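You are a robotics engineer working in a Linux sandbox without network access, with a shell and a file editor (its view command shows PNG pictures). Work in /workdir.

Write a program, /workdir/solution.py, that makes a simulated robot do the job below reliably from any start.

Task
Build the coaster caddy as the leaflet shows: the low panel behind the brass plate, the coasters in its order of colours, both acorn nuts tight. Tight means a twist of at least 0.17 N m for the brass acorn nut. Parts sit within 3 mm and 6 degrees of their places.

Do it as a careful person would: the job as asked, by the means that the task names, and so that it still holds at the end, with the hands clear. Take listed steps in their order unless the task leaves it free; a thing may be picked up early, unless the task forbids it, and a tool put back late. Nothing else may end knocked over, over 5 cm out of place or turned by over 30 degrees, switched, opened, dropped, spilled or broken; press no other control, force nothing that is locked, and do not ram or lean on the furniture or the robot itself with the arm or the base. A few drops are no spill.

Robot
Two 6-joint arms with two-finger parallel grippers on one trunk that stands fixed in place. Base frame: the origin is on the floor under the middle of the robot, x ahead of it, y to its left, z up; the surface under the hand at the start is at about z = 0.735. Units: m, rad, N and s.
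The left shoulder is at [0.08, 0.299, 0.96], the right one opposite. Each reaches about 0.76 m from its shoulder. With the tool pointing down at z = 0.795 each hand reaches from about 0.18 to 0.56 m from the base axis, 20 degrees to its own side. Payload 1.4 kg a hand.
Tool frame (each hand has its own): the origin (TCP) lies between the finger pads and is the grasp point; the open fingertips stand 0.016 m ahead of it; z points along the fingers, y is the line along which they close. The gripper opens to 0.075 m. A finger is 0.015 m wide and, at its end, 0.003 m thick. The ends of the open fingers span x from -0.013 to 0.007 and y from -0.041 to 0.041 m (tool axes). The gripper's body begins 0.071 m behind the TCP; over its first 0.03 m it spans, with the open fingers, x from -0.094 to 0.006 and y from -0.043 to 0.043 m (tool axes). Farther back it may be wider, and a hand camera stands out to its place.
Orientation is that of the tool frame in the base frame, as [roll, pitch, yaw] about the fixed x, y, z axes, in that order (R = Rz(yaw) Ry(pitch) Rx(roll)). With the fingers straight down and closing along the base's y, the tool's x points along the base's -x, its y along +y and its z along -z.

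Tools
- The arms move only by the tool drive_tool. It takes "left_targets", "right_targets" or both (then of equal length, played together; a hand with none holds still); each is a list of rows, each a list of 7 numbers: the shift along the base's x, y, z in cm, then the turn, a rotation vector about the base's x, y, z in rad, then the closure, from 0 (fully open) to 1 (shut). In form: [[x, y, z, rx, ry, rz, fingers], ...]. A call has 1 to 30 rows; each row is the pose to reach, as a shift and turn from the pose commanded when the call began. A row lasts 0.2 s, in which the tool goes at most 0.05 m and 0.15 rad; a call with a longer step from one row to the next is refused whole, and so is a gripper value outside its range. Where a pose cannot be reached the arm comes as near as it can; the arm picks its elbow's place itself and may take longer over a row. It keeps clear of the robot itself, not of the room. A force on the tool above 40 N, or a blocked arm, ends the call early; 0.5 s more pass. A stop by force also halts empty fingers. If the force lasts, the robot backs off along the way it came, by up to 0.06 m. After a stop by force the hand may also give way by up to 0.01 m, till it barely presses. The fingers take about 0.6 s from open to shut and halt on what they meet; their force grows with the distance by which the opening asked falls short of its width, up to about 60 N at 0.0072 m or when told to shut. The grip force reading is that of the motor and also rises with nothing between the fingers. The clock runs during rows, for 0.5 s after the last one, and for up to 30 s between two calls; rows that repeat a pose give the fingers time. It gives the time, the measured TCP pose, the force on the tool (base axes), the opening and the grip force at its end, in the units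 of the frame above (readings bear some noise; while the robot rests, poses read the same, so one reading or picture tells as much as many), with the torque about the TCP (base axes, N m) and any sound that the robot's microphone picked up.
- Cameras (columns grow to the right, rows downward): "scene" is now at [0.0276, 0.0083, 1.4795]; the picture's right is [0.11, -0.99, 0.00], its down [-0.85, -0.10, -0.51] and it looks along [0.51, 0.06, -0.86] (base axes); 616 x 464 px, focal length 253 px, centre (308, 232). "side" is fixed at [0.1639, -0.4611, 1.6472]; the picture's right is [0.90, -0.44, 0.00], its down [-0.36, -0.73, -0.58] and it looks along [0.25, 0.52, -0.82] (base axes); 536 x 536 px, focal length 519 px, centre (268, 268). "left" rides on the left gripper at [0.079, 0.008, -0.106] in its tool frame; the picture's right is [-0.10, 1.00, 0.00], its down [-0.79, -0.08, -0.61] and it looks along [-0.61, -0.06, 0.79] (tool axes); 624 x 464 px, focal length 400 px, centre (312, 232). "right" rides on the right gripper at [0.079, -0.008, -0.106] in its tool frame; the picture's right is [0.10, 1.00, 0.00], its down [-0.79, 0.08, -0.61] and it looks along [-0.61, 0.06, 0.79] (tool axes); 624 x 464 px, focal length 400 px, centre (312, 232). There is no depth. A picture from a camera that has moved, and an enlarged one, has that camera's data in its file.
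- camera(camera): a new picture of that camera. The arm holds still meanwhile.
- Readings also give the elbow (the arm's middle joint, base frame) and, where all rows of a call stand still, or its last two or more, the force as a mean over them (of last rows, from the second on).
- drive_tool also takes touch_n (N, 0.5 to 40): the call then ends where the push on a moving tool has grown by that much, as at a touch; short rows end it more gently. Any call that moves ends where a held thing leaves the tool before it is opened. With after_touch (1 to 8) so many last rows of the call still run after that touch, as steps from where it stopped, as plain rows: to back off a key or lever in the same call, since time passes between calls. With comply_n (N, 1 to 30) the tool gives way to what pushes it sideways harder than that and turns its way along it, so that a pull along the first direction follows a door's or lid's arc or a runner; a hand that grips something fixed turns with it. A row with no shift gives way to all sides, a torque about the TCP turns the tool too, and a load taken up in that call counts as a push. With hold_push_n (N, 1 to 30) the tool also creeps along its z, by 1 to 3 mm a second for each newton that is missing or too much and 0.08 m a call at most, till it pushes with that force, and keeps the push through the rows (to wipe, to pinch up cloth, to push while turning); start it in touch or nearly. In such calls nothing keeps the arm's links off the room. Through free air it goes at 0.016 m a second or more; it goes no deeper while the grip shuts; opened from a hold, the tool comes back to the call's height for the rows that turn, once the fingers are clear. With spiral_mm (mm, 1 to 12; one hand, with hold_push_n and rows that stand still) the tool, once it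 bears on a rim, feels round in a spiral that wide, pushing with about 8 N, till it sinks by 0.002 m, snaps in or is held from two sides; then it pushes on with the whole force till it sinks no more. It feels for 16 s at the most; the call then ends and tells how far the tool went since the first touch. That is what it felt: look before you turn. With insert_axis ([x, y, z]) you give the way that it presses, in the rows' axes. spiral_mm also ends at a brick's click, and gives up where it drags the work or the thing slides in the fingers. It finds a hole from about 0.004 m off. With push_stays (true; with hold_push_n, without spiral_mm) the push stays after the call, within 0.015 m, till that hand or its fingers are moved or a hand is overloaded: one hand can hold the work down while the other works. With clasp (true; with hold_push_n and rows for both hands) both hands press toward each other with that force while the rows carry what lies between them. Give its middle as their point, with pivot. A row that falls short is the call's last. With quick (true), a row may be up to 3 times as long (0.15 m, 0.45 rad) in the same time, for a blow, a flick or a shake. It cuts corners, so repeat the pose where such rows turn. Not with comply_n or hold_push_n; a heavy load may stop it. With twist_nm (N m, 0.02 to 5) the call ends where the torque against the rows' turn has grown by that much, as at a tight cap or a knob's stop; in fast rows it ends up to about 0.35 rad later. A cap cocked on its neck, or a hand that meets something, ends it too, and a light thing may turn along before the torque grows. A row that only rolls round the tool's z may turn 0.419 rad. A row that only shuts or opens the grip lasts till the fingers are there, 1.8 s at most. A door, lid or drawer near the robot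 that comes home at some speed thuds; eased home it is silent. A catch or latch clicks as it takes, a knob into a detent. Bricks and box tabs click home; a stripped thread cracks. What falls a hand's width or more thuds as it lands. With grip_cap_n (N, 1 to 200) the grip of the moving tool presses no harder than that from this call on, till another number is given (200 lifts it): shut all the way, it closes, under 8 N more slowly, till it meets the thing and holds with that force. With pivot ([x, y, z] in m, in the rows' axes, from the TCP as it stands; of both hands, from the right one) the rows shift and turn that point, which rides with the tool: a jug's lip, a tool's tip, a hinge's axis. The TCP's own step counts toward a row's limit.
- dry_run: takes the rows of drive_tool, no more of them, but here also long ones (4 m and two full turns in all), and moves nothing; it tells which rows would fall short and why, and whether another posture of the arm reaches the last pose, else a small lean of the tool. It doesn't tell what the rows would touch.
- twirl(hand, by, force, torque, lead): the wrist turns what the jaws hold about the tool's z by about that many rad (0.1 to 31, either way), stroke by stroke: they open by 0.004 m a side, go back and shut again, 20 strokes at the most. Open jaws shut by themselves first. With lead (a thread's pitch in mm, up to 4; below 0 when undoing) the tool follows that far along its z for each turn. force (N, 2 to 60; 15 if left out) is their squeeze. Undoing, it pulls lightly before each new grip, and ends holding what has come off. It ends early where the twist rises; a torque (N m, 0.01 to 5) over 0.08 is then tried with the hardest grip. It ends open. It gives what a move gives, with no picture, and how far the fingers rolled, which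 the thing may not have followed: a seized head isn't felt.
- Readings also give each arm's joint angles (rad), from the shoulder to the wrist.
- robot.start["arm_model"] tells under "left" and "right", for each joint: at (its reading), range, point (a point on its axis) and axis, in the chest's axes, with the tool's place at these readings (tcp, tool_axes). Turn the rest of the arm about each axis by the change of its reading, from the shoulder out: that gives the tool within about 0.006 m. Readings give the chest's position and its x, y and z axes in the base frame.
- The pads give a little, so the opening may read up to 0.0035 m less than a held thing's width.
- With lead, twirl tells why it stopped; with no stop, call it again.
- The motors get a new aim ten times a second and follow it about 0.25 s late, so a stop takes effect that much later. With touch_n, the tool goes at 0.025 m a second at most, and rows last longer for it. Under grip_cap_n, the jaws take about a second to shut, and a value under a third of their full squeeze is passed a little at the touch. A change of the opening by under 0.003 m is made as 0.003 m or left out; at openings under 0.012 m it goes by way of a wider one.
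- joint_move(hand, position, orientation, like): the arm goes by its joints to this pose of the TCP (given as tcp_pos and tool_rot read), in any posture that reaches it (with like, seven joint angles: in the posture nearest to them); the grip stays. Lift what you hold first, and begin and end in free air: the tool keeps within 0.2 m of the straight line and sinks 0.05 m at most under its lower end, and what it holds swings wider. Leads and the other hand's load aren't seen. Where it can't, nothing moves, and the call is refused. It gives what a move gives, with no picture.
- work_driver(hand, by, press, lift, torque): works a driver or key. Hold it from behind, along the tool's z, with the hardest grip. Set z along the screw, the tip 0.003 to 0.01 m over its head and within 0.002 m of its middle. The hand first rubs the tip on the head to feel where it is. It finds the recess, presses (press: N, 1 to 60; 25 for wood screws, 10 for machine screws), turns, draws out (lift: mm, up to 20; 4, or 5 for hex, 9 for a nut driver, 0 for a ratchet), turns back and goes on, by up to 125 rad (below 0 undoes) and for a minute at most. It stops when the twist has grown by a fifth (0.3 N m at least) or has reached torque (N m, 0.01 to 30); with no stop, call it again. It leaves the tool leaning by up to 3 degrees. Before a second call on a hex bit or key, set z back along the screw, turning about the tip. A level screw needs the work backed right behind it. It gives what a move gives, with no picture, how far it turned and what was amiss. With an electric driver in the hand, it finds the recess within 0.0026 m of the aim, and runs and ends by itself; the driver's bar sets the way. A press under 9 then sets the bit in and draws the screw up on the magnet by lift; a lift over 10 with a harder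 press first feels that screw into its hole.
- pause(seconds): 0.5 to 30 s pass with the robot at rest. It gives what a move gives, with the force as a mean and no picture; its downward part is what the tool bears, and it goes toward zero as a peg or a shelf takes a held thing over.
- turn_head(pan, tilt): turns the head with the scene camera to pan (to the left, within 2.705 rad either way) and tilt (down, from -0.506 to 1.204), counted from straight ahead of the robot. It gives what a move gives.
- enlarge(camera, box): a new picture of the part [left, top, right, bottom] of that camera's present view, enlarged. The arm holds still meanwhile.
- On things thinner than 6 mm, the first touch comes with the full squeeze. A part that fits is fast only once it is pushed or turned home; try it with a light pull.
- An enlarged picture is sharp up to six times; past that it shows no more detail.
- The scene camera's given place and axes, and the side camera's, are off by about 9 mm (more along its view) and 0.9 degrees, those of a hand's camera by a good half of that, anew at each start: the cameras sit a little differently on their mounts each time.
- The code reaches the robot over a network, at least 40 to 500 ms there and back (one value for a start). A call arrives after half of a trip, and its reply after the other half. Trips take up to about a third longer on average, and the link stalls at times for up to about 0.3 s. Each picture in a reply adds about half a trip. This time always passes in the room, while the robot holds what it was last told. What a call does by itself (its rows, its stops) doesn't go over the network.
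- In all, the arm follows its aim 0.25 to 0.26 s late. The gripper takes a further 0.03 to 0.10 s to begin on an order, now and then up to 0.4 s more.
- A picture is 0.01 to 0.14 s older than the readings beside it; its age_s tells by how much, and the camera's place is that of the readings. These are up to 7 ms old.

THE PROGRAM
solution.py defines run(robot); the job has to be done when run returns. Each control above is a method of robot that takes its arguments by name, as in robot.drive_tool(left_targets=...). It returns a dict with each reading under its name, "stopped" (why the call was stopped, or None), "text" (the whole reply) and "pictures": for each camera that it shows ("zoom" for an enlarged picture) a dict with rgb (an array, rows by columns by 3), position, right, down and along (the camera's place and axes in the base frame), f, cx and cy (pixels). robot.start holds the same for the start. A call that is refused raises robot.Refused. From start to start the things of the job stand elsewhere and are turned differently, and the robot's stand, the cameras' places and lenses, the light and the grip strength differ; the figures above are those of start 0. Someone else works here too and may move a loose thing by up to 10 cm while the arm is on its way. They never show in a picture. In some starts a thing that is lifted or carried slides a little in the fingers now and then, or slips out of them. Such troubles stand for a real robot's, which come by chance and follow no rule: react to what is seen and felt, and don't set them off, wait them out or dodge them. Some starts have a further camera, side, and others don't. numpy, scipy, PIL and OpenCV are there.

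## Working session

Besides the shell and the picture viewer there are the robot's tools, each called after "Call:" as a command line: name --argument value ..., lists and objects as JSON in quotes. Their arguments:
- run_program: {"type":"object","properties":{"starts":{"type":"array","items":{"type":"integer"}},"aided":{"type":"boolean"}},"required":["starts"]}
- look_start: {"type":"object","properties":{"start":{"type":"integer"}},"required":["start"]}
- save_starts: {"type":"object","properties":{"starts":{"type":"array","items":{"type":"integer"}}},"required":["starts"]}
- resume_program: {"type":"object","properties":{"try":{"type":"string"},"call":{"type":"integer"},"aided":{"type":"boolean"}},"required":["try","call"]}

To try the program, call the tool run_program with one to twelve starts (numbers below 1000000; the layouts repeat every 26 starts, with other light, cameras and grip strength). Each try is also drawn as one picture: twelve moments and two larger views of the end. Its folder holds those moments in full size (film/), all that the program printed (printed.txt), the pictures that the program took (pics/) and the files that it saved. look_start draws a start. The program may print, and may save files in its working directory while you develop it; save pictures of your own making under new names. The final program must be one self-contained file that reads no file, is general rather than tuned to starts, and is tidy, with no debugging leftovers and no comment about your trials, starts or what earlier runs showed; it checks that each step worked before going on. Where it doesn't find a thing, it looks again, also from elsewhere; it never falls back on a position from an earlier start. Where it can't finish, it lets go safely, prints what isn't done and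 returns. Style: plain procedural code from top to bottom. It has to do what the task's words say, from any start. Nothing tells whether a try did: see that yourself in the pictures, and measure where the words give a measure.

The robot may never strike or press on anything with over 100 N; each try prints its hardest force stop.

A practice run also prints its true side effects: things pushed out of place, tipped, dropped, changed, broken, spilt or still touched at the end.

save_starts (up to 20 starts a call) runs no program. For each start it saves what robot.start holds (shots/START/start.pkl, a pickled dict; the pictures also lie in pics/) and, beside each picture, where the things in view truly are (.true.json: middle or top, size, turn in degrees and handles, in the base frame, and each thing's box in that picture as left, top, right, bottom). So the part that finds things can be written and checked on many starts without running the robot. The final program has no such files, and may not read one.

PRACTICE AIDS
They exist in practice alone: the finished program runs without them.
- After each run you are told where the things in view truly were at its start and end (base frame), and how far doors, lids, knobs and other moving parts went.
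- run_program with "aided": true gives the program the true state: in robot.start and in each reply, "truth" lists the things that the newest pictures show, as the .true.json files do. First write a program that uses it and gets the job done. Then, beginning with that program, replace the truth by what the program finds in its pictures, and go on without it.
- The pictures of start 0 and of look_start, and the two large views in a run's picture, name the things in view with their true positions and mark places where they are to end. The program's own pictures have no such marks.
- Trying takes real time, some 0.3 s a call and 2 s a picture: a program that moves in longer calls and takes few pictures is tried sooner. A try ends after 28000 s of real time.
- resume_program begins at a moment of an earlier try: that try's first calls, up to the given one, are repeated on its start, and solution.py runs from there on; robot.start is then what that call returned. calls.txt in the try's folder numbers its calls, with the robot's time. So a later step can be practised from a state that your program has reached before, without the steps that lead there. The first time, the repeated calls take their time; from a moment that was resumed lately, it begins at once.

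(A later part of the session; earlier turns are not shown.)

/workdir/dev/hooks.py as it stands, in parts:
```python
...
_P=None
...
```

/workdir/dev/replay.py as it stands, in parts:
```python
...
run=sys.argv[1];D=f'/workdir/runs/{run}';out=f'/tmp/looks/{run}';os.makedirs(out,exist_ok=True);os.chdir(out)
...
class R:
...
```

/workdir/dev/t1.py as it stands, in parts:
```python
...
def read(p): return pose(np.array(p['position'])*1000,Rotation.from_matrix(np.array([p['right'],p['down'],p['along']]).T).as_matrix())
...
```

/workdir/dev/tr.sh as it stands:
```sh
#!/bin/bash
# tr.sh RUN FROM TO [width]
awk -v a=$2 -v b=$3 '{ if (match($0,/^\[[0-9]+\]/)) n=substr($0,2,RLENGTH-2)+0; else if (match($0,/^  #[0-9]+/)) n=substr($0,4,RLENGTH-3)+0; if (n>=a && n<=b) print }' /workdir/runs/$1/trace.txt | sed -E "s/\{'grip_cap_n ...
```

```bash
cd /workdir; cat src/p7_handling.py src/p8_job.py; cat dev/hooks.py; cat dev/e0.py
```

```text
# ---------------------------------------------------------------- taking and placing

SLIDES = grid_steps(span(13.5, 1.5), [0], np.arange(-13.5, 37, 1.5), pitch=span(20, 2))  # z is downward
TAPS = [(0, 0), (0, 0), (0, 0.6), (0, -0.6), (0.7, 0), (-0.7, 0), (0.7, 0.9), (-0.7, -0.9), (0.7, -0.9), (-0.7, 0.9)]


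def set_opening(cell, arm, opening, **options):
    """Opens or shuts the fingers, with the arm eased where it stands."""
    arm.opening = opening
    drive(cell, arm, [arm.read] * 3, **options)


def hand_for(arm, T):
    """The hand's pose at which its load is at T."""
    return T @ inverse(arm.grip.pose @ arm.load.pose)


def rise(cell, arm, height):
    """Lifts the hand by height, or by as much of it as the arm can."""
    for share in np.linspace(1, 0.1, 10):
        T = raised(arm.hand.pose, share * height)
        joints = joints_for(arm, T)
        if joints is not None and joint_room(joints) > min(0.04, joint_room(arm.joints)):
            return straight(cell, arm, T, speed=12, rest=0)
    return False


def swing(cell, arm, axis, grip, angle, sink=0, **options):
    """Turns the hand about an upright axis, starting from the pose grip in that axis' frame."""
    path = reachable(arm, (axis @ upright(z=-sink * min(1, 10 * share), yaw=angle * share) @ grip
                           for share in eased(2 + int(abs(angle) / 5))))
    return drive(cell, arm, [as_read(arm, joints) for joints in path], **options)


def holds(arm, way):
    return way.width - 3.5 < arm.gap < way.width + 1.5


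def approach(cell, arm, thing, grip, way):
    """Brings the open fingers around a thing, checking from above that it is there."""
    park(cell, other_arm(cell, arm))
    if room_to_things(arm_spheres(arm, arm.joints, hand_spheres(opening_for(way))), obstacles(cell)) < 8:
        rise(cell, arm, 40)
    height, planned, arm.opening = hover_height(thing, grip), place_of(thing) @ grip, opening_for(way)
    if not (travel(cell, arm, above(planned, height)) and look_at(cell, [arm], thing)):
        return False
    T = place_of(thing) @ grip
    if angle_between(planned, T) > 17:
        return False
    for level in (height - 10, 0):
        straight(cell, arm, above(T, level))
    if 1.2 < apart(arm.hand.pose, T) < 5:
        straight(cell, arm, T)
    if apart(arm.hand.pose, T) < 3.5:
        return True
    straight(cell, arm, above(arm.hand.pose, height))
    return False


def take(cell, thing, plan):
    """Grips a thing and lifts it. Tells whether the hand has it."""
    arm = plan.arm
    if not approach(cell, arm, thing, plan.grip, plan.way):
        return False
    arm.grip.pose = motion(between(arm.hand.pose, place_of(thing) @ plan.grip) * ALONG_PADS)
    set_opening(cell, arm, 0, grip_cap_n=200)
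    if not holds(arm, plan.way):
        set_opening(cell, arm, opening_for(plan.way))
        straight(cell, arm, above(arm.hand.pose, hover_height(thing, plan.grip)))
        return False
    thing.parent, thing.pose, arm.load = arm.grip, inverse(plan.grip), thing
    rise(cell, arm, 120)
    return True


def let_go(cell, arm, way, parent):
    """Opens the fingers and draws the hand up from what it held."""
    thing, height = arm.load, hover_height(arm.load, inverse(arm.grip.pose @ arm.load.pose))
    put(thing, place_of(thing), parent)
    arm.load = None
    set_opening(cell, arm, opening_for(way) - 2)
    rise(cell, arm, height + 15)


def seat_of(cell, thing, seat):
    """Where a part has to go now: panels follow the grooves of the ends, all else the base."""
    T = place_of(cell.things["base"]) @ seat
    if not thing.name.endswith("panel"):
        return T
    right, left = [apply(inverse(T) @ place_of(cell.things[name]), np.array([s * seat[0, 3], 3.4, SHOULDER]))
                   for name, s in (("right end", 1), ("left end", -1))]
    return T @ upright((left + right)[0] / 2, 0, 0, -np.degrees(np.arctan((left - right)[0] / (left - right)[1])))


def off_seat(cell, thing, seat):
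    """How far a part's middle is from its place in a seat, whichever way round it may sit. It can't lie deeper."""
    seat, middle = seat_of(cell, thing, seat), pose((0, 0, thing.shape.high[2] / 2))
    T = raised(place_of(thing), max(0, between(place_of(thing), seat)[2]))
    return min(apart(seat @ upright(yaw=turn) @ middle, T @ middle, 25)
               for turn in (range(0, 360, 2) if is_nut(thing) else handling(thing.name).turns))


def look_at_load(cell, arms, goal):
    """Measures how the first arm's load stands to its goal, finding it again if it has slid."""
    thing, grip = arms[0].load, arms[0].grip
    views = pictures(cell, arms, np.r_[extent(thing)[::2], extent(thing, goal)])
    ends = [(cell.things[name], IN_PLACE) for name in ("right end", "left end") if thing.name.endswith("panel")]
    grip.pose = motion(between(np.eye(4), grip.pose) * ALONG_PADS)
    found = refine(cell, views, [(grip, IN_HAND), *ends])
    down = unit(-place_of(grip)[2, :3] * (1, 0, 1))
    slides = np.c_[SLIDES[:, :3] @ [np.cross((0, 1, 0), down), (0, 1, 0), down], SLIDES[:, 3:]]
    if snap(cell, views, grip, slides, AFTER_SLIDE, found):
        found = refine(cell, views, [(grip, IN_HAND), *ends])
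    return found


def held_back(arm, T, distance):
    """The pose T, moved level by distance against the way in which the hand leans."""
    return pose(distance * unit(arm.hand.pose[:3, 0] * (1, 1, 0))) @ T


def lower(cell, arm, edge, levels, bite):
    """Lowers the load level by level past an edge on which it may come to stand. Tells whether it got by."""
    for level in levels:
        straight(cell, arm, hand_for(arm, raised(edge, level)), speed=3, touching=level < 0)
        depth = -between(edge, place_of(arm.load))[2]
        if depth > bite or level < 0 and depth < 2:
            break
    return depth > bite


def enter(cell, arms, seat, plan):
    """Lines the load up and taps it into its opening, lifting it clear again where it doesn't go in.

    A rod has a second edge to get by: the step under its thread.
    """
    arm, thing, way = arms[0], arms[0].load, plan.way
    for tap in TAPS:
        mouth = raised(seat_of(cell, thing, seat), way.mouth) @ upright(*tap)
        if not straight(cell, arm, hand_for(arm, raised(mouth, 7))):
            return False
        look_at_load(cell, arms, mouth)
        mouth = raised(seat_of(cell, thing, seat), way.mouth) @ upright(*tap)
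        step = held_back(arm, raised(mouth, ROD_STEP - ROD_TOP), way.back / 3)
        if lower(cell, arm, mouth, (2.5, -5.5, -9), way.bite):
            if not way.on_rod or lower(cell, arm, step, (3, -5.5, -12), 7.5):
                return True
        rise(cell, arm, between(place_of(thing), mouth)[2] + 4)
    return False


def slide_in(cell, arms, seat, plan):
    """Slides the load down its guide, backing off and looking where it binds. Tells whether it got there."""
    arm, thing, way, binds, end = arms[0], arms[0].load, plan.way, 0, plan.drop + 1.5
    stations = [h for h in (110, 80, 45, 18) if end + 8 < h < way.mouth - 12] + [end] * 3
    while stations and binds < 4:
        back = way.short + way.back * (1 + binds / 2) * np.clip((stations[0] - 20) / 80, 0, 1)
        goal = held_back(arm, raised(seat_of(cell, thing, seat), stations[0]), back)
        straight(cell, arm, hand_for(arm, goal), speed=6, touching=True, grip_cap_n=way.squeeze)
        miss = between(goal, place_of(thing))
        if miss[2] > (4 if stations[0] == end else 8):
            straight(cell, arm, hand_for(arm, raised(goal, miss[2] + 5)))
            look_at_load(cell, arms, goal)
            binds += 1
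            continue
        arm.command = arm.read
        if stations.pop(0) == 18:
            look_at_load(cell, arms, goal)
        elif len(stations) < 3 and np.hypot(*miss[:2]) < 0.9 and miss[2] < 1.5:
            return True
    return not stations


def start_thread(cell, arms, seat, plan):
    """Turns a nut that has gone over its rod into the thread."""
    arm, axis = arms[0], seat_of(cell, arms[0].load, seat)
    swing(cell, arm, axis, inverse(axis) @ arm.hand.pose, plan.way.twist, 1.5, touching=True, twist_nm=0.2)
    return True


def insert(cell, thing, plan, seat):
    """Carries the load to its seat and lets it go there. Tells whether it went in."""
    arm, way, base = plan.arm, plan.way, cell.things["base"]
    mouth = raised(seat_of(cell, thing, seat), way.mouth)
    if not travel(cell, arm, hand_for(arm, pose(way.entry) @ raised(mouth, 5))):
        return False
    poses = [hand_for(arm, raised(mouth, height) @ upright(yaw=way.twist * share))
             for height, share in ((5, 0), (-way.mouth / 2, 0.5), (plan.drop - way.mouth, 1))]
    arms = watch(cell, arm, poses, mouth[:3, 3])
    found = look_at_load(cell, arms, mouth)
    if not (check_base(cell, found) and is_seen(found, [thing])):
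        return False
    finish = start_thread if way.twist else slide_in
    if not (enter(cell, arms, seat, plan) and finish(cell, arms, seat, plan)):
        set_opening(cell, arm, 0, grip_cap_n=200)
        rise(cell, arm, between(place_of(thing), raised(mouth, way.entry[2] + 5))[2])
        return False
    step = between(seat_of(cell, thing, seat), place_of(thing))
    let_go(cell, arm, way, base)
    put(thing, seat_of(cell, thing, seat) @ motion(step * (1, 1, 0, 0, 0, not way.twist)), base)
    if not is_seen(refine(cell, pictures(cell, arms, extent(thing)), [(thing, way.play)]), [thing]):
        find(cell, thing, seat)
    return True


def set_down(cell, arm, spots):
    """Stands the load on the first of the spots that the hand can get to. Tells whether there was one."""
    thing = arm.load
    way, things = handling(thing.name), obstacles(cell)
    park(cell, other_arm(cell, arm))
    for spot in spots:
        joints = joints_for(arm, hand_for(arm, raised(spot, 3)))
        if (joints is not None and grip_room(arm, joints, hand_spheres(opening_for(way)), things) > 1
                and travel(cell, arm, hand_for(arm, raised(spot, 50)))):
            straight(cell, arm, hand_for(arm, raised(spot, 25)))
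            look_at_load(cell, [arm], spot)
            for level, speed in ((18, 8), (3, 5), (-2, 3)):
                straight(cell, arm, hand_for(arm, raised(spot, level)), speed, touching=level < 0)
                T = place_of(thing)
                if T[2, 3] > spot[2, 3] + level + 5:
                    break
            if T[2, 3] < spot[2, 3] + 3:
                let_go(cell, arm, way, None)
                thing.pose = spot @ motion(between(spot, T) * (1, 1, 0, 0, 0, 1))
                return True
            rise(cell, arm, 50)
    return False


def put_aside(cell, arm):
    """Stands the load back in its holder, or else anywhere on the mat where there is room."""
    thing = arm.load
    spots = [upright(x, y, 0, yaw) for x, y in itertools.product((-108, -40, 50, 115), (20, -40, 80, -310, -130, 130))
             for yaw in round(heading(place_of(thing)) / 90) * 90 + np.array([0, 45, -45, 90, -90, 180])]
    free = room_around(cell, thing, apply(thing.home, thing.shape.middle), cell.things["board"]) > 3
    homes = [thing.home @ upright(yaw=turn) for turn in (0, 180) if free and not is_nut(thing)]
    homes.sort(key=lambda home: apart(home, place_of(thing), 1000))
    return set_down(cell, arm, homes + clear_spots(cell, thing, spots))


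def move_part(cell, thing, plan):
    """Carries out a plan. Tells whether it is afterwards known where and how the part stands."""
    arm, seat = plan.arm, inverse(place_of(cell.things["base"])) @ plan.goal
    taken = take(cell, thing, plan)
    if taken and not plan.way.mouth:
        set_down(cell, arm, [plan.goal])
    elif taken and not insert(cell, thing, plan, seat):
        insert(cell, thing, plan, seat)
    if arm.load:
        if not put_aside(cell, arm):
            raise Unfinished(f"the {thing.name} could neither be fitted nor put down")
        find(cell, cell.things["base"])
    return look_at(cell, [arm], thing) if is_loose(thing) else taken


def fit_part(cell, thing, seat):
    """Brings a part to its seat, finding it again and trying anew after each mishap."""
    failed = []
    for attempt in range(12):
        plan, origin = plan_part(cell, thing, place_of(cell.things["base"]) @ seat, failed), place_of(thing)
        if plan is None:
            raise Unfinished(f"no hand can take the {thing.name} to its place")
        try:
            if not move_part(cell, thing, plan):
                find(cell, thing, seat if thing.parent else None)
        except Slipped:
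            plan.arm.load, thing.dropped = None, True
            put(thing, origin, None)
            rise(cell, plan.arm, 60)
            find(cell, thing, seat)
        if off_seat(cell, thing, seat) < (2.6 if attempt < 2 else 3):
            return
        failed.append(plan)
    raise Unfinished(f"the {thing.name} did not go into its place")


# ---------------------------------------------------------------- tightening the nuts

SNUG_TWIST, TIGHT_TWIST = 0.15, 0.32  # N m as read; the second leaves room for the joints' friction over 0.17
LONGEST_STROKE, WRENCH_STROKE = 135, 70
ON_THREAD = spread((0.2, 0.2, 0.5), 0.1)


def plan_strokes(cell, nut):
    """The hand, its pitch and the range of yaw that turn a nut on its rod farthest at a time."""
    axis, things = pose(place_of(nut)[:3, 3]), obstacles(cell, nut, cell.things["handle"])
    of_hand, plans = hand_spheres(opening_for(handling(nut.name))), []
    for arm, pitch in itertools.product(cell.arms, range(20, 46, 5)):
        def is_free(yaw):
            low, high = [joints_for(arm, raised(axis, h) @ nut_grip(yaw, pitch)) for h in (-THREAD_LENGTH, 15)]
            return (low is not None and high is not None and min(joint_room(low), joint_room(high)) > 0.07
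                    and room_to_things(arm_spheres(arm, low, of_hand), things, 10) > 9)

        ranges = [list(yaws) for free, yaws in itertools.groupby(range(-135, 136, 5), is_free) if free]
        plans += [Record(arm=arm, pitch=pitch, middle=np.mean(yaws), stroke=min(np.ptp(yaws), LONGEST_STROKE),
                         worth=min(np.ptp(yaws), LONGEST_STROKE + 20) - pitch) for yaws in ranges]
    return max([plan for plan in plans if plan.stroke >= 45], key=lambda plan: plan.worth, default=None)


def rod_axis(cell, nut, height):
    """An upright frame on a nut's rod, so high over the handle."""
    return pose(apply(place_of(cell.things["base"]), np.array([0, assembly()[nut.name][1, 3], NUT_SEAT + height])))


def wrench(cell, arm, axis, grip, stroke):
    """Turns a seated nut on in small steps. Returns the twist once it has twice been read as tight, else 0."""
    twists = []
    for angle in np.arange(3, stroke, 3):
        joints = joints_for(arm, axis @ upright(yaw=-angle) @ grip)
        if joints is None or not drive(cell, arm, [as_read(arm, joints)] * 3, touching=True):
            break
        if arm.twist > TIGHT_TWIST:
            twists.append(arm.twist)
        if len(twists) == 2:
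            return min(twists)
    return 0


def reach_nut(cell, nut):
    """Brings open fingers around a nut at the start of its thread. Returns the plan for its strokes."""
    for _ in range(3):
        put(nut, rod_axis(cell, nut, THREAD_LENGTH), cell.things["base"])
        plan = plan_strokes(cell, nut)
        if plan and approach(cell, plan.arm, nut, nut_grip(plan.middle, plan.pitch), handling(nut.name)):
            return plan
        find(cell, cell.things["base"])
    raise Unfinished(f"no hand got around the {nut.name} on its rod")


def tighten(cell, nut):
    """Screws a nut down stroke by stroke, watching it sink, and pulls it tight."""
    way, plan = handling(nut.name), reach_nut(cell, nut)
    arm, height, snug, twist = plan.arm, THREAD_LENGTH, False, 0
    for _ in range(int(2 * 360 * THREAD_LENGTH / THREAD_PITCH / plan.stroke)):
        stroke, axis = min(plan.stroke, WRENCH_STROKE) if snug else plan.stroke, rod_axis(cell, nut, height)
        yaw = heading(arm.hand.pose)
        swing(cell, arm, axis, nut_grip(yaw, plan.pitch), plan.middle + stroke / 2 - yaw)
        set_opening(cell, arm, 0, grip_cap_n=200)
        yaw, grip, stopped = heading(arm.hand.pose), inverse(axis) @ arm.hand.pose, False
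        if holds(arm, way) and snug:
            twist = wrench(cell, arm, axis, grip, stroke)
        elif holds(arm, way):
            stopped = not swing(cell, arm, axis, grip, -stroke, 1, touching=True, twist_nm=SNUG_TWIST)
        height -= (yaw - heading(arm.hand.pose)) / 360 * THREAD_PITCH
        set_opening(cell, arm, opening_for(way))
        put(nut, rod_axis(cell, nut, max(height, 0)), cell.things["base"])
        refine(cell, [hand_view(cell, arm)], [(nut, ON_THREAD)])
        height = np.clip(nut.pose[2, 3] - NUT_SEAT, 0, THREAD_LENGTH + 1)
        snug = stopped and height < 1.5
        if twist:
            break
    rise(cell, arm, 50)
    if not twist or height > 1.5:
        raise Unfinished(f"the {nut.name} did not get tight")
    print(f"The {nut.name} is down on the handle and took a twist of {twist:.2f} N m.")


# ---------------------------------------------------------------- the job

def misplaced(cell):
    """Looks over all but the tall panel, which is hidden by now. Returns the parts not seen in their places."""
    seats = {name: raised(seat, -THREAD_LENGTH * name.endswith("nut")) for name, seat in assembly().items()}
    doubtful = [cell.things[name] for name in seats if name != "tall panel"]
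    for view in outlooks(cell, place_of(cell.things["base"])[:3, 3]):
        found = refine(cell, [view], [(thing, IN_PLACE) for thing in doubtful])
        doubtful = [thing for thing in doubtful
                    if not (is_seen(found, [thing]) and off_seat(cell, thing, seats[thing.name]) < 3)]
        if not doubtful:
            break
    return [thing.name for thing in doubtful]


def withdraw(cell):
    """Puts down what a hand still holds, if need be on what lies under it, and takes both hands away."""
    for arm in cell.arms:
        try:
            if arm.load and not put_aside(cell, arm):
                straight(cell, arm, raised(arm.hand.pose, -extent(arm.load)[:, 2].min()), touch_n=6)
                let_go(cell, arm, handling(arm.load.name), None)
        except (Slipped, cell.robot.Refused):
            arm.load = None
    for arm in cell.arms:
        park(cell, arm)


def prepare(cell):
    """Finds the board and the parts, and learns the arms' errors."""
    for arm in cell.arms:
        park(cell, arm)
    find_board(cell)
    name_coasters(cell)
    for arm in cell.arms:
        calibrate(cell, arm)
        park(cell, arm)
    find_nuts(cell)


def run(robot):
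    cell, seats = new_cell(robot), assembly()
    undone = list(seats)
    try:
        prepare(cell)
        for name, seat in seats.items():
            fit_part(cell, cell.things[name], seat)
            if name.endswith("nut"):
                tighten(cell, cell.things[name])
            undone.remove(name)
        undone = misplaced(cell)
    except (Unfinished, robot.Refused) as trouble:
        print(f"Stopped: {trouble}.")
    withdraw(cell)
    print("Not done: " + ", ".join(undone) if undone else "The caddy is built and both nuts are tight.")
# ---- development hooks
import pickle as _pk, os as _os, time as _time, sys as _sys, traceback as _tb
np.set_printoptions(precision=2, suppress=True, linewidth=200)
class _Proxy:
    def __init__(s, robot):
        s.r=robot; s.start=robot.start; s.Refused=robot.Refused; s.n=0; s.f=open('trace.txt','w'); s.t=0; s.log=[]; s.t0=_time.time(); s.real={}
    def __getattr__(s, name):
        fn=getattr(s.r,name)
        def call(**kw):
            s.n+=1;t=_time.time()
            try: r=fn(**kw)
            except Exception as e:
                note(s.n,name,'REFUSED',e); raise
            a=s.real.setdefault(name,[0,0]);a[0]+=1;a[1]+=_time.time()-t
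            s.t=r.get('time',s.t)
            txt=[x for x in r['text'].split('\n') if not x.startswith(('left_','right_','chest','head','time')) and 'joints allow' not in x]
            opt={k:v for k,v in kw.items() if not k.endswith('targets')}
            rows=''.join(k[0]+str(len(v)) for k,v in kw.items() if k.endswith('targets'))
            h='left' if 'left_targets' in kw else 'right'
            ex='' if 'time' not in r else f"F{r[h+'_wrist_force']} Mz{r[h+'_ft_torque'][2]} gap {1000*r[h+'_finger_gap']:.1f} {r[h+'_finger_force']}"
            if name not in('camera','enlarge'): s.f.write(f"  #{s.n} t{s.t} {name if name!='drive_tool' else ''}{rows} {opt or ''} {ex} {r['stopped'] or ''} {txt or ''}\n")
            s.log.append((s.n,name,kw,{k:v for k,v in r.items() if k not in('pictures','text')}))
            return r
        return call
_P=None
def note(*a):
    _P.f.write(f'[{_P.n}] '+' '.join(str(x) for x in a)+'\n'); _P.f.flush()
def say(*a):
    print(*a); note(*a)
def deg(d): return np.asarray(d)*np.repeat([1,180/np.pi],3)
def save_state(cell,tag):
    r=cell.robot; cell.robot=None
    _pk.dump(cell,open(f'state_{_P.n:04d}_{tag.replace(" ","_")}.pkl','wb')); cell.robot=r
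def load_state(robot,fn):
    cell=_pk.load(open(fn,'rb')); cell.robot=robot; _P.n=int(_os.path.basename(fn).split('_')[1]); return cell
def _overlay(view,things,used=None,z=1):
    used=used or [t for t in things if len(t.shape.middle)]
    e=expected_edges(view,things,used)
    im=cv2.resize((255*(view.image/255.)**.7).astype(np.uint8),None,fx=z,fy=z,interpolation=cv2.INTER_CUBIC)
    if not len(e.point): return im
    off,w=find_edges(view,e,np.full(len(e.point),3.))
    f=lambda p:tuple(int(x) for x in ((p+.5)*z-.5)*16)
    for i in np.flatnonzero(~e.line):
        col=(255,0,0) if w[i]==0 else ((0,255,0) if abs(off[i])<.8 else (255,255,0))
        cv2.line(im,f(e.pixel[i]-e.along[i]*.4),f(e.pixel[i]+e.along[i]*.4),col,1,cv2.LINE_AA,4)
    return im
def _begin(robot):
    global _P
    _P=_Proxy(robot); return _P
def _end():
    note('real',round(_time.time()-_P.t0),{k:(v[0],round(v[1])) for k,v in _P.real.items()},'cpu',round(_time.process_time()))
    _pk.dump(_P.log,open('log.pkl','wb')); _P.f.flush()
def _desc(p):
    if not p: return 'NONE'
    g=p.grip;z=g[:3,2];y=g[:3,1]
    yaw=np.degrees(np.arctan2(-y[0],y[1]));pit=np.degrees(np.arctan2(z@[np.cos(np.radians(yaw)),np.sin(np.radians(yaw)),0],-z[2]))
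    return f"{p.arm.name[0]} at {g[:3,3].round()} yaw {yaw:.0f} pitch {pit:.0f} goal {p.goal[:3,3].round()} {np.degrees(np.arctan2(p.goal[1,0],p.goal[0,0])):.0f} cost {p.cost:.2f} drop {p.drop}"
_G=Record(seat=None,thing=None,cell=None)
def _rel(cell):
    if _G.thing is None or _G.seat is None: return ''
    return deg(between(seat_of(cell,_G.thing,_G.seat),place_of(_G.thing)))
def _wrap(name,show=None,before=None):
    fn=globals()[name]
    def w(*a,**k):
        if before: before(*a,**k)
        r=fn(*a,**k)
        if show: show(r,*a,**k)
        return r
    globals()[name]=w
def _show_refine(f,cell,views,loose=(),*a):
    names=['board','base']+[a.load.name for a in cell.arms if a.load]+[t.name for t,_ in loose if t.shape]
    note('look',' '.join(f"{k}:{f.count[k]}/{f.share[k]:.2f}" for k in names if k in f.count),'rel',_rel(cell),'base',deg(between(np.eye(4),cell.things['base'].pose))[[0,1,5]],*[f"grip {deg(between(np.eye(4),a.grip.pose))}" for a in cell.arms if a.load])
    ims=[_overlay(v,everything(cell),z=1.5) for v in views]
    h=max(i.shape[0] for i in ims)
    cv2.imwrite(f'o_{_P.n:04d}.jpg',np.hstack([np.pad(i,((0,h-i.shape[0]),(0,0),(0,0))) for i in ims])[...,::-1])
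def _set_seat(cell,thing,plan,seat): _G.thing,_G.seat=thing,seat
def _no_seat(*a,**k): _G.thing=None
def _nut_seat(cell,nut): _G.thing,_G.seat=nut,raised(assembly()[nut.name],-THREAD_LENGTH)
def _xy(t): return deg(between(np.eye(4),place_of(t)))
_wrap('refine',_show_refine)
_wrap('plan_part',lambda r,cell,thing,*a:note('PLAN',thing.name,_desc(r)))
_wrap('take',lambda r,cell,thing,plan:note('TAKE',thing.name,r),_no_seat)
_wrap('insert',lambda r,cell,thing,*a:note('INSERT',thing.name,r,_rel(cell)),_set_seat)
_wrap('enter',lambda r,*a:note('ENTER',r))
_wrap('lower',lambda r,cell,arm,edge,levels,bite:note('STEP' if bite>7 else 'MOUTH',arm.load.name,r))
_wrap('slide_in',lambda r,*a:r or note('SLIDE_IN failed'))
_wrap('put_aside',lambda r,*a:note('PUT_ASIDE',r))
_wrap('snap',lambda r,cell,views,frame,*a:r and note('SNAP',frame.name,deg(between(np.eye(4),frame.pose))))
_wrap('look_for',lambda r,cell,thing,*a:note('LOOK_FOR',thing.name,r,_xy(thing),getattr(thing.parent,'name',None)))
_wrap('fit_lie',lambda r,cell,views,nut:note('LIE',apply(nut.pose,NUT_MIDDLE),'tilt %.0f dir %.0f'%(tilt_of(nut.pose),np.degrees(np.arctan2(-nut.pose[1,2],-nut.pose[0,2]))),r.count[nut.name],round(r.share[nut.name],2)))
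_wrap('plan_strokes',lambda r,*a:note('STROKES',r and (r.arm.name,r.pitch,r.middle,r.stroke)))
_wrap('watch',lambda r,*a:len(r)==2 or note('NO WATCHER'))
_wrap('wrench',lambda r,*a:note('WRENCH',r))
_wrap('prepare',lambda r,cell:save_state(cell,'ready'))
_wrap('fit_part',lambda r,cell,thing,seat:(note('FITTED',thing.name,round(off_seat(cell,thing,seat),2)),save_state(cell,thing.name)))
_wrap('tighten',lambda r,cell,nut:(note('TIGHT',nut.name),save_state(cell,'tight '+nut.name)),_nut_seat)
_wrap('misplaced',lambda r,cell:note('MISPLACED',r),_no_seat)
_wrap('travel',lambda r,cell,arm,T:r or note('travel failed',arm.name,T[:3,3]))
_wrap('straight',lambda r,cell,arm,T,*a,**k:note('   ->',r if not r else '', 'rel' if arm.load and _G.thing else 'err',_rel(cell) if arm.load and _G.thing else deg(between(T,arm.hand.pose))))
_run=run
def run(robot):
    robot=_begin(robot)
    _pk.dump(robot.start,open('start.pkl','wb'))
    try: _run(robot)
    except Exception: say(_tb.format_exc())
    _end()
```

```bash
cd /workdir; dev/tr.sh 025_start105 126 170 200 | head -90
```

```text
 #126 t637.7 l10 F[0.5, 0.8, -2.0] Mz-0.04 gap 5.3 58.3 
[126] -> err [1.25 1.25 1.53 -0.01 -0.01 -0.05]
[126] TAKE tall panel True
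 #127 t639.4 l5 F[0.4, -0.1, 0.6] Mz0.01 gap 5.3 58.5 
[127] -> err [-0.03 -0.42 -1.13 -0.33 -0.09 0.58]
 #128 t641.2 l5 F[-0.1, -0.5, 0.3] Mz-0.04 gap 5.3 57.8 
[128] -> err [-0.62 -0.1 -0.53 0.16 0.35 -0.09]
 #129 t642.8 l3 F[-0.2, 0.6, 0.0] Mz0.02 gap 20.3 0.1 
 #130 t644.3 l4 F[-0.4, 0.8, -1.0] Mz0.01 gap 20.3 0.1 
[130] -> err [0.92 -0.16 1.43 0.16 0.02 -0.23]
 #131 t645.9 l3 F[-0.3, 0.0, -1.0] Mz0.02 gap 0.0 42.6 
[131] DROPPED tall panel
 #132 t647.6 l5 F[0.1, 0.2, -1.7] Mz0.0 gap 0.0 42.0 
[132] -> err [-0.41 -0.71 0.18 0.11 0. 0.01]
 #133 t653.2 l23 F[-1.0, -0.1, -1.4] Mz-0.03 gap 0.0 42.9 
[134] look board:263/0.81 base:132/0.79 rel base [-0.19 1.97 0.03]
[134] SNAP tall panel [-29.52 241.57 -0.53 0.16 10.46 -2.48]
[134] LOOK_FOR tall panel True [-109.59 230.4 0. 0.02 -3.09 -0.02] None
[134] PLAN tall panel l at [0. 0. 58.] yaw -90 pitch 35 goal [50. 2. 10.] 0 cost 1.56 drop 0
 #135 t667.2 l24 F[0.5, 0.2, 0.3] Mz0.0 gap 15.0 0.2 
[137] look board:285/0.65 base:444/0.78 tall panel:128/0.37 rel base [-0.19 1.99 0. ]
 #138 t671.3 l3 F[-0.4, 0.7, 0.9] Mz0.0 gap 15.0 0.0 
[138] -> err [-0.53 0.32 -0.34 0.13 -0.33 0.05]
 #139 t673.1 l5 F[-0.2, 0.7, 0.2] Mz-0.03 gap 15.0 0.0 
[139] -> err [-0.33 0.3 0.64 0.05 -0.04 0.22]
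 #140 t674.6 l3 F[-1.2, 0.4, 0.2] Mz0.0 gap 0.0 44.5 
 #141 t676.2 l3 F[-0.3, 0.6, -0.2] Mz-0.02 gap 15.0 0.0 
 #142 t678.1 l6 F[1.0, -0.5, -0.5] Mz0.01 gap 15.0 0.0 
[142] -> err [0.64 0.66 1.09 -0.31 0.01 -0.16]
[142] TAKE tall panel False
[144] look board:284/0.66 base:447/0.79 tall panel:126/0.37 rel base [-0.18 1.98 0.01]
[144] PLAN tall panel l at [0. 0. 58.] yaw 90 pitch 35 goal [50. 2. 10.] -180 cost 1.66 drop 0
 #145 t691.9 l30 F[-2.1, 0.1, -0.7] Mz-0.04 gap 15.0 0.0 
 #146 t696.3 l18 F[-0.9, 0.1, -0.2] Mz-0.01 gap 15.0 0.1 
[148] look board:198/0.69 base:57/0.65 tall panel:111/0.45 rel base [-0.15 2.02 -0.01]
 #149 t702.7 l3 F[1.2, 1.0, -0.1] Mz-0.08 gap 15.0 0.1 
[149] -> err [-0.54 0.23 -0.79 -0.05 0.17 0.28]
 #150 t704.5 l5 F[-0.7, 0.1, 0.3] Mz-0.04 gap 15.0 0.0 
[150] -> err [0.36 1.07 0.71 0.09 -0.23 0.13]
 #151 t705.7 l2 F[-0.6, -0.4, 0.0] Mz0.0 gap 15.0 0.1 
[151] -> err [-0.2 -1.69 -0.33 0.13 -0.24 -0.04]
 #152 t707.2 l3 F[0.5, 0.3, -1.6] Mz0.0 gap 0.0 44.6 
 #153 t708.8 l3 F[-0.8, -0.1, 0.8] Mz0.0 gap 15.0 0.0 
 #154 t710.9 l6 F[1.1, -0.8, -0.5] Mz-0.03 gap 15.0 0.0 
[154] -> err [0.34 0.32 1.14 0.01 -0.06 -0.05]
[154] TAKE tall panel False
[156] look board:188/0.72 base:53/0.62 tall panel:114/0.46 rel base [-0.17 2. -0. ]
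[156] PLAN tall panel l at [0. 15. 58.] yaw -90 pitch 30 goal [50. 2. 10.] -0 cost 1.67 drop 0
 #157 t726.8 l30 F[1.3, 0.2, 0.0] Mz0.04 gap 15.0 0.0 
 #158 t731.2 l18 F[-0.7, 0.1, 0.0] Mz0.01 gap 15.0 0.0 
[160] look board:312/0.66 base:457/0.84 tall panel:132/0.39 rel base [-0.25 1.97 -0.05]
 #161 t736.0 l3 F[-1.1, -0.4, -0.8] Mz0.03 gap 15.0 0.0 
[161] -> err [0.44 -1.23 0.04 0.1 -0.13 0.36]
 #162 t737.8 l5 F[-0.6, -0.4, -0.1] Mz0.01 gap 15.0 0.1 
[162] -> err [-0.78 1.08 0.54 -0.07 -0.13 0.35]
 #163 t738.9 l2 F[0.6, -0.7, 0.4] Mz0.0 gap 15.0 0.1 
[163] -> err [-0.39 0.87 -0.01 -0.01 -0.07 -0.13]
 #164 t740.5 l3 F[0.9, 0.5, 0.3] Mz0.01 gap 0.0 44.0 
 #165 t742.0 l3 F[1.7, 0.4, -0.3] Mz-0.01 gap 15.0 0.1 
 #166 t744.0 l6 F[0.5, -0.1, -1.0] Mz-0.04 gap 15.0 0.1 
[166] -> err [0.45 -0.1 0.83 0.01 -0. -0. ]
[166] TAKE tall panel False
[168] look board:308/0.67 base:448/0.83 tall panel:131/0.37 rel base [-0.26 1.98 -0.04]
[168] PLAN tall panel l at [0. 15. 58.] yaw 90 pitch 35 goal [50. 2. 10.] 180 cost 1.72 drop 0
 #169 t758.4 l30 F[1.4, -0.6, -0.1] Mz-0.08 gap 15.0 0.2 
 #170 t763.0 l19 F[-1.0, 0.5, -0.4] Mz0.01 gap 15.0 0.1 
```

View /workdir/runs/025_start105/o_0137.jpg

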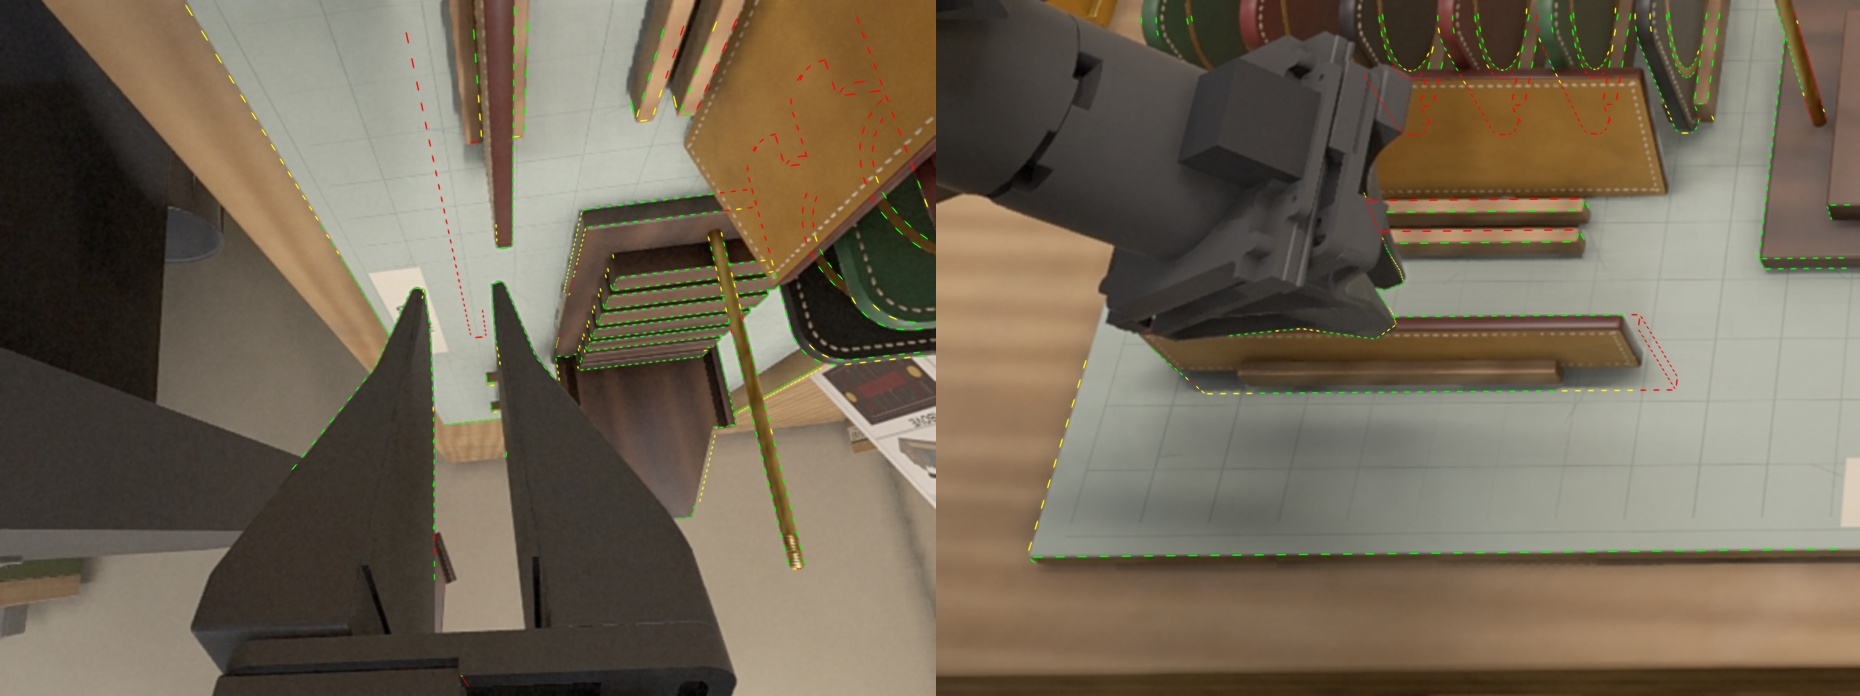

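```bash
cd /workdir; cat dev/replay.py; echo ------; cat dev/t16.py; echo ------; cat dev/ed.py; ls /tmp/looks/ ; ls /tmp/looks/* | head -30; grep -l "LOOK_FOR" runs/02*/trace.txt runs/019*/trace.txt | wc -l; for r in runs/022*; do echo $r $(grep -c LOOK_FOR $r/trace.txt); done
```

```text
"""python3 replay.py RUN : replays a run's own program on its logged replies and dumps every look to /tmp/looks/RUN"""
import sys,os,pickle,glob,json,importlib.util,numpy as np,cv2,copy
run=sys.argv[1];D=f'/workdir/runs/{run}';out=f'/tmp/looks/{run}';os.makedirs(out,exist_ok=True);os.chdir(out)
L=pickle.load(open(D+'/log.pkl','rb'))
files=[f for f in sorted(glob.glob(D+'/pics/*.png'),key=lambda f:int(os.path.basename(f).split('_')[0])) if not os.path.basename(f).startswith('000')]
def pic(f):
    j=json.load(open(f[:-4]+'.json'));j['rgb']=cv2.imread(f)[...,::-1];return j
import re
TXT={int(m.group(1)):m.group(2) for m in re.finditer(r'^  #(\d+) (.*)$',open(D+'/trace.txt').read(),re.M)}
class Refused(Exception):pass
class R:
    def __init__(s): s.start=pickle.load(open(D+'/start.pkl','rb')) if os.path.exists(D+'/start.pkl') else pickle.load(open(f'/workdir/shots/{run.split("start")[1]}/start.pkl','rb'));s.k=0;s.Refused=Refused
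    def __getattr__(s,name):
        def call(**kw):
            n,nm,k,r=L[s.k];s.k+=1;assert nm==name,(n,nm,name)
            r=dict(r,text=TXT.get(n,''))
            if name in('camera','enlarge'):
                key='zoom' if name=='enlarge' else kw['camera']
                while not files[0].endswith(key+'.png'): files.pop(0)
                r['pictures']={key:pic(files.pop(0))}
            return r
        return call
spec=importlib.util.spec_from_file_location('old',D+'/solution.py');m=importlib.util.module_from_spec(spec);spec.loader.exec_module(m)
rf=m.refine
def refine(cell,views,loose=(),*a,**k):
    r=cell.robot;cell.robot=None
    pickle.dump((cell,views,loose,m._G.thing,m._G.seat),open(f'{out}/l{m._P.n:04d}.pkl','wb'));cell.robot=r
    return rf(cell,views,loose,*a,**k)
m.refine=refine
m.run(R())
------
import sol as S
from sol import *
import pickle,glob,sys,time
np.set_printoptions(precision=1,suppress=True,linewidth=200)
def d(t): return f'mid {apply(t.pose,(t.shape.low+t.shape.high)/2)} rot {np.degrees(between(np.eye(4),t.pose)[3:])} low {extent(t)[:,2].min():.1f}'
_r=S.recognise
def rec(cell,thing,view,*a):
    T=thing.pose; r=_r(cell,thing,view,*a); f=fit([view],everything(cell),[thing],[(thing,spread(.01,.01))],rounds=2)
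    if f.share[thing.name]>0.4: print('    ',r,d(thing),f.count[thing.name],round(f.share[thing.name],2),is_possible(cell,thing))
    return r
S.recognise=rec
for n in map(int,sys.argv[1].split(',')):
  for tipped in (False,True):
    cell,views,loose,_,_=pickle.load(open(f'/tmp/looks/022_start105/l{n:04d}.pkl','rb'))
    th=cell.things['left end'];refine(cell,views);t=time.time()
    r=look_for(cell,th,views[0],assembly()[th.name],tipped);print(n,tipped,r,d(th),round(time.time()-t),flush=True)
    if r:
        p=plan_part(cell,th,place_of(cell.things['base'])@assembly()[th.name],[])
        print('   PLAN',p and (p.arm.name,p.grip[:3,3],heading(p.grip),180-tilt_of(p.grip),p.goal[:3,3],round(p.cost,2)))
------
def sub(fn,a,b,cnt=1):
    fn='/workdir/src/'+[f for f in __import__('os').listdir('/workdir/src') if f.startswith(fn)][0] if not fn.startswith('/') else fn
    s=open(fn).read()
    assert a in s,(fn,a)
    open(fn,'w').write(s.replace(a,b,cnt))
def fun(fn,name,new):
    """replace the top-level function name by new text"""
    import re
    fn='/workdir/src/'+[f for f in __import__('os').listdir('/workdir/src') if f.startswith(fn)][0]
    s=open(fn).read()
    m=re.search(r'^def '+name+r'\(.*?(?=^\S(?<!\))|\Z)',s[:],re.S|re.M)
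    i=s.index('def '+name+'(') if s.startswith('def '+name+'(') else s.index('\ndef '+name+'(')+1
    m=re.compile(r'\n\n\n(?=\S)').search(s,i)
    j=m.start()+1 if m else len(s)
    new=new.strip('\n')
    open(fn,'w').write(s[:i]+new+'\n'+s[j:] if new else s[:i-2]+s[j:])
015_start0
015_start17
015_start2
015_start24
015_start4
015_start5
016_start62
019_start89
022_start105
/tmp/looks/015_start0:
l0035.pkl
l0036.pkl
l0037.pkl
l0038.pkl
l0041.pkl
l0051.pkl
l0055.pkl
l0060.pkl
l0070.pkl
l0076.pkl
l0079.pkl
l0088.pkl
l0096.pkl
l0106.pkl
l0110.pkl
l0117.pkl
l0124.pkl
l0130.pkl
l0133.pkl
l0143.pkl
l0147.pkl
l0154.pkl
l0160.pkl
l0163.pkl
l0173.pkl
l0177.pkl
l0184.pkl
l0190.pkl
l0193.pkl
29
runs/022_start100 5
runs/022_start101 4
runs/022_start102 4
runs/022_start103 6
runs/022_start104 5
runs/022_start105 12
runs/022_start106 4
runs/022_start107 4
runs/022_start108 4
runs/022_start109 4
runs/022_start86 4
runs/022_start96 4
```

```bash
cd /workdir/dev; export OMP_NUM_THREADS=1; ls ../runs/025_start105/pics | head -8; ls ../runs/025_start105/pics | wc -l
python3 - <<'E'
s=open('replay.py').read()
i=s.index('rf=m.refine')
s=s[:i].replace('/tmp/looks/','/tmp/finds/')+'''
K=[0]
def dump(kind,cell,thing,views,r,extra):
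    K[0]+=1;rb=cell.robot;cell.robot=None
    pickle.dump((cell,thing.name,views,r,extra),open(f'{out}/{kind}{m._P.n:04d}_{K[0]}.pkl','wb'));cell.robot=rb
lf=m.look_for
def look_for(cell,thing,view,*a):
    dump('before',cell,thing,[view],None,a)
    r=lf(cell,thing,view,*a);dump('after',cell,thing,[view],r,a);return r
m.look_for=look_for
pc=m.pictures;V=[None]
def pictures(*a):
    V[0]=pc(*a);return V[0]
m.pictures=pictures
la=m.look_at
def look_at(cell,arms,thing):
    r=la(cell,arms,thing);dump('at',cell,thing,V[0],r,None);return r
m.look_at=look_at
m.run(R())
'''
open('replay2.py','w').write(s)
E
(timeout 570 python3 replay2.py 025_start105 > /tmp/r25.txt 2>&1 &
timeout 570 python3 replay2.py 022_start103 > /tmp/r103.txt 2>&1; wait); tail -3 /tmp/r25.txt /tmp/r103.txt; ls /tmp/finds/* | wc -l
```

```text
095_zoom.json
095_zoom.png
099_right.json
099_right.png
100_zoom.json
100_zoom.png
114_zoom.json
114_zoom.png
152
190tail: option used in invalid context -- 3
```

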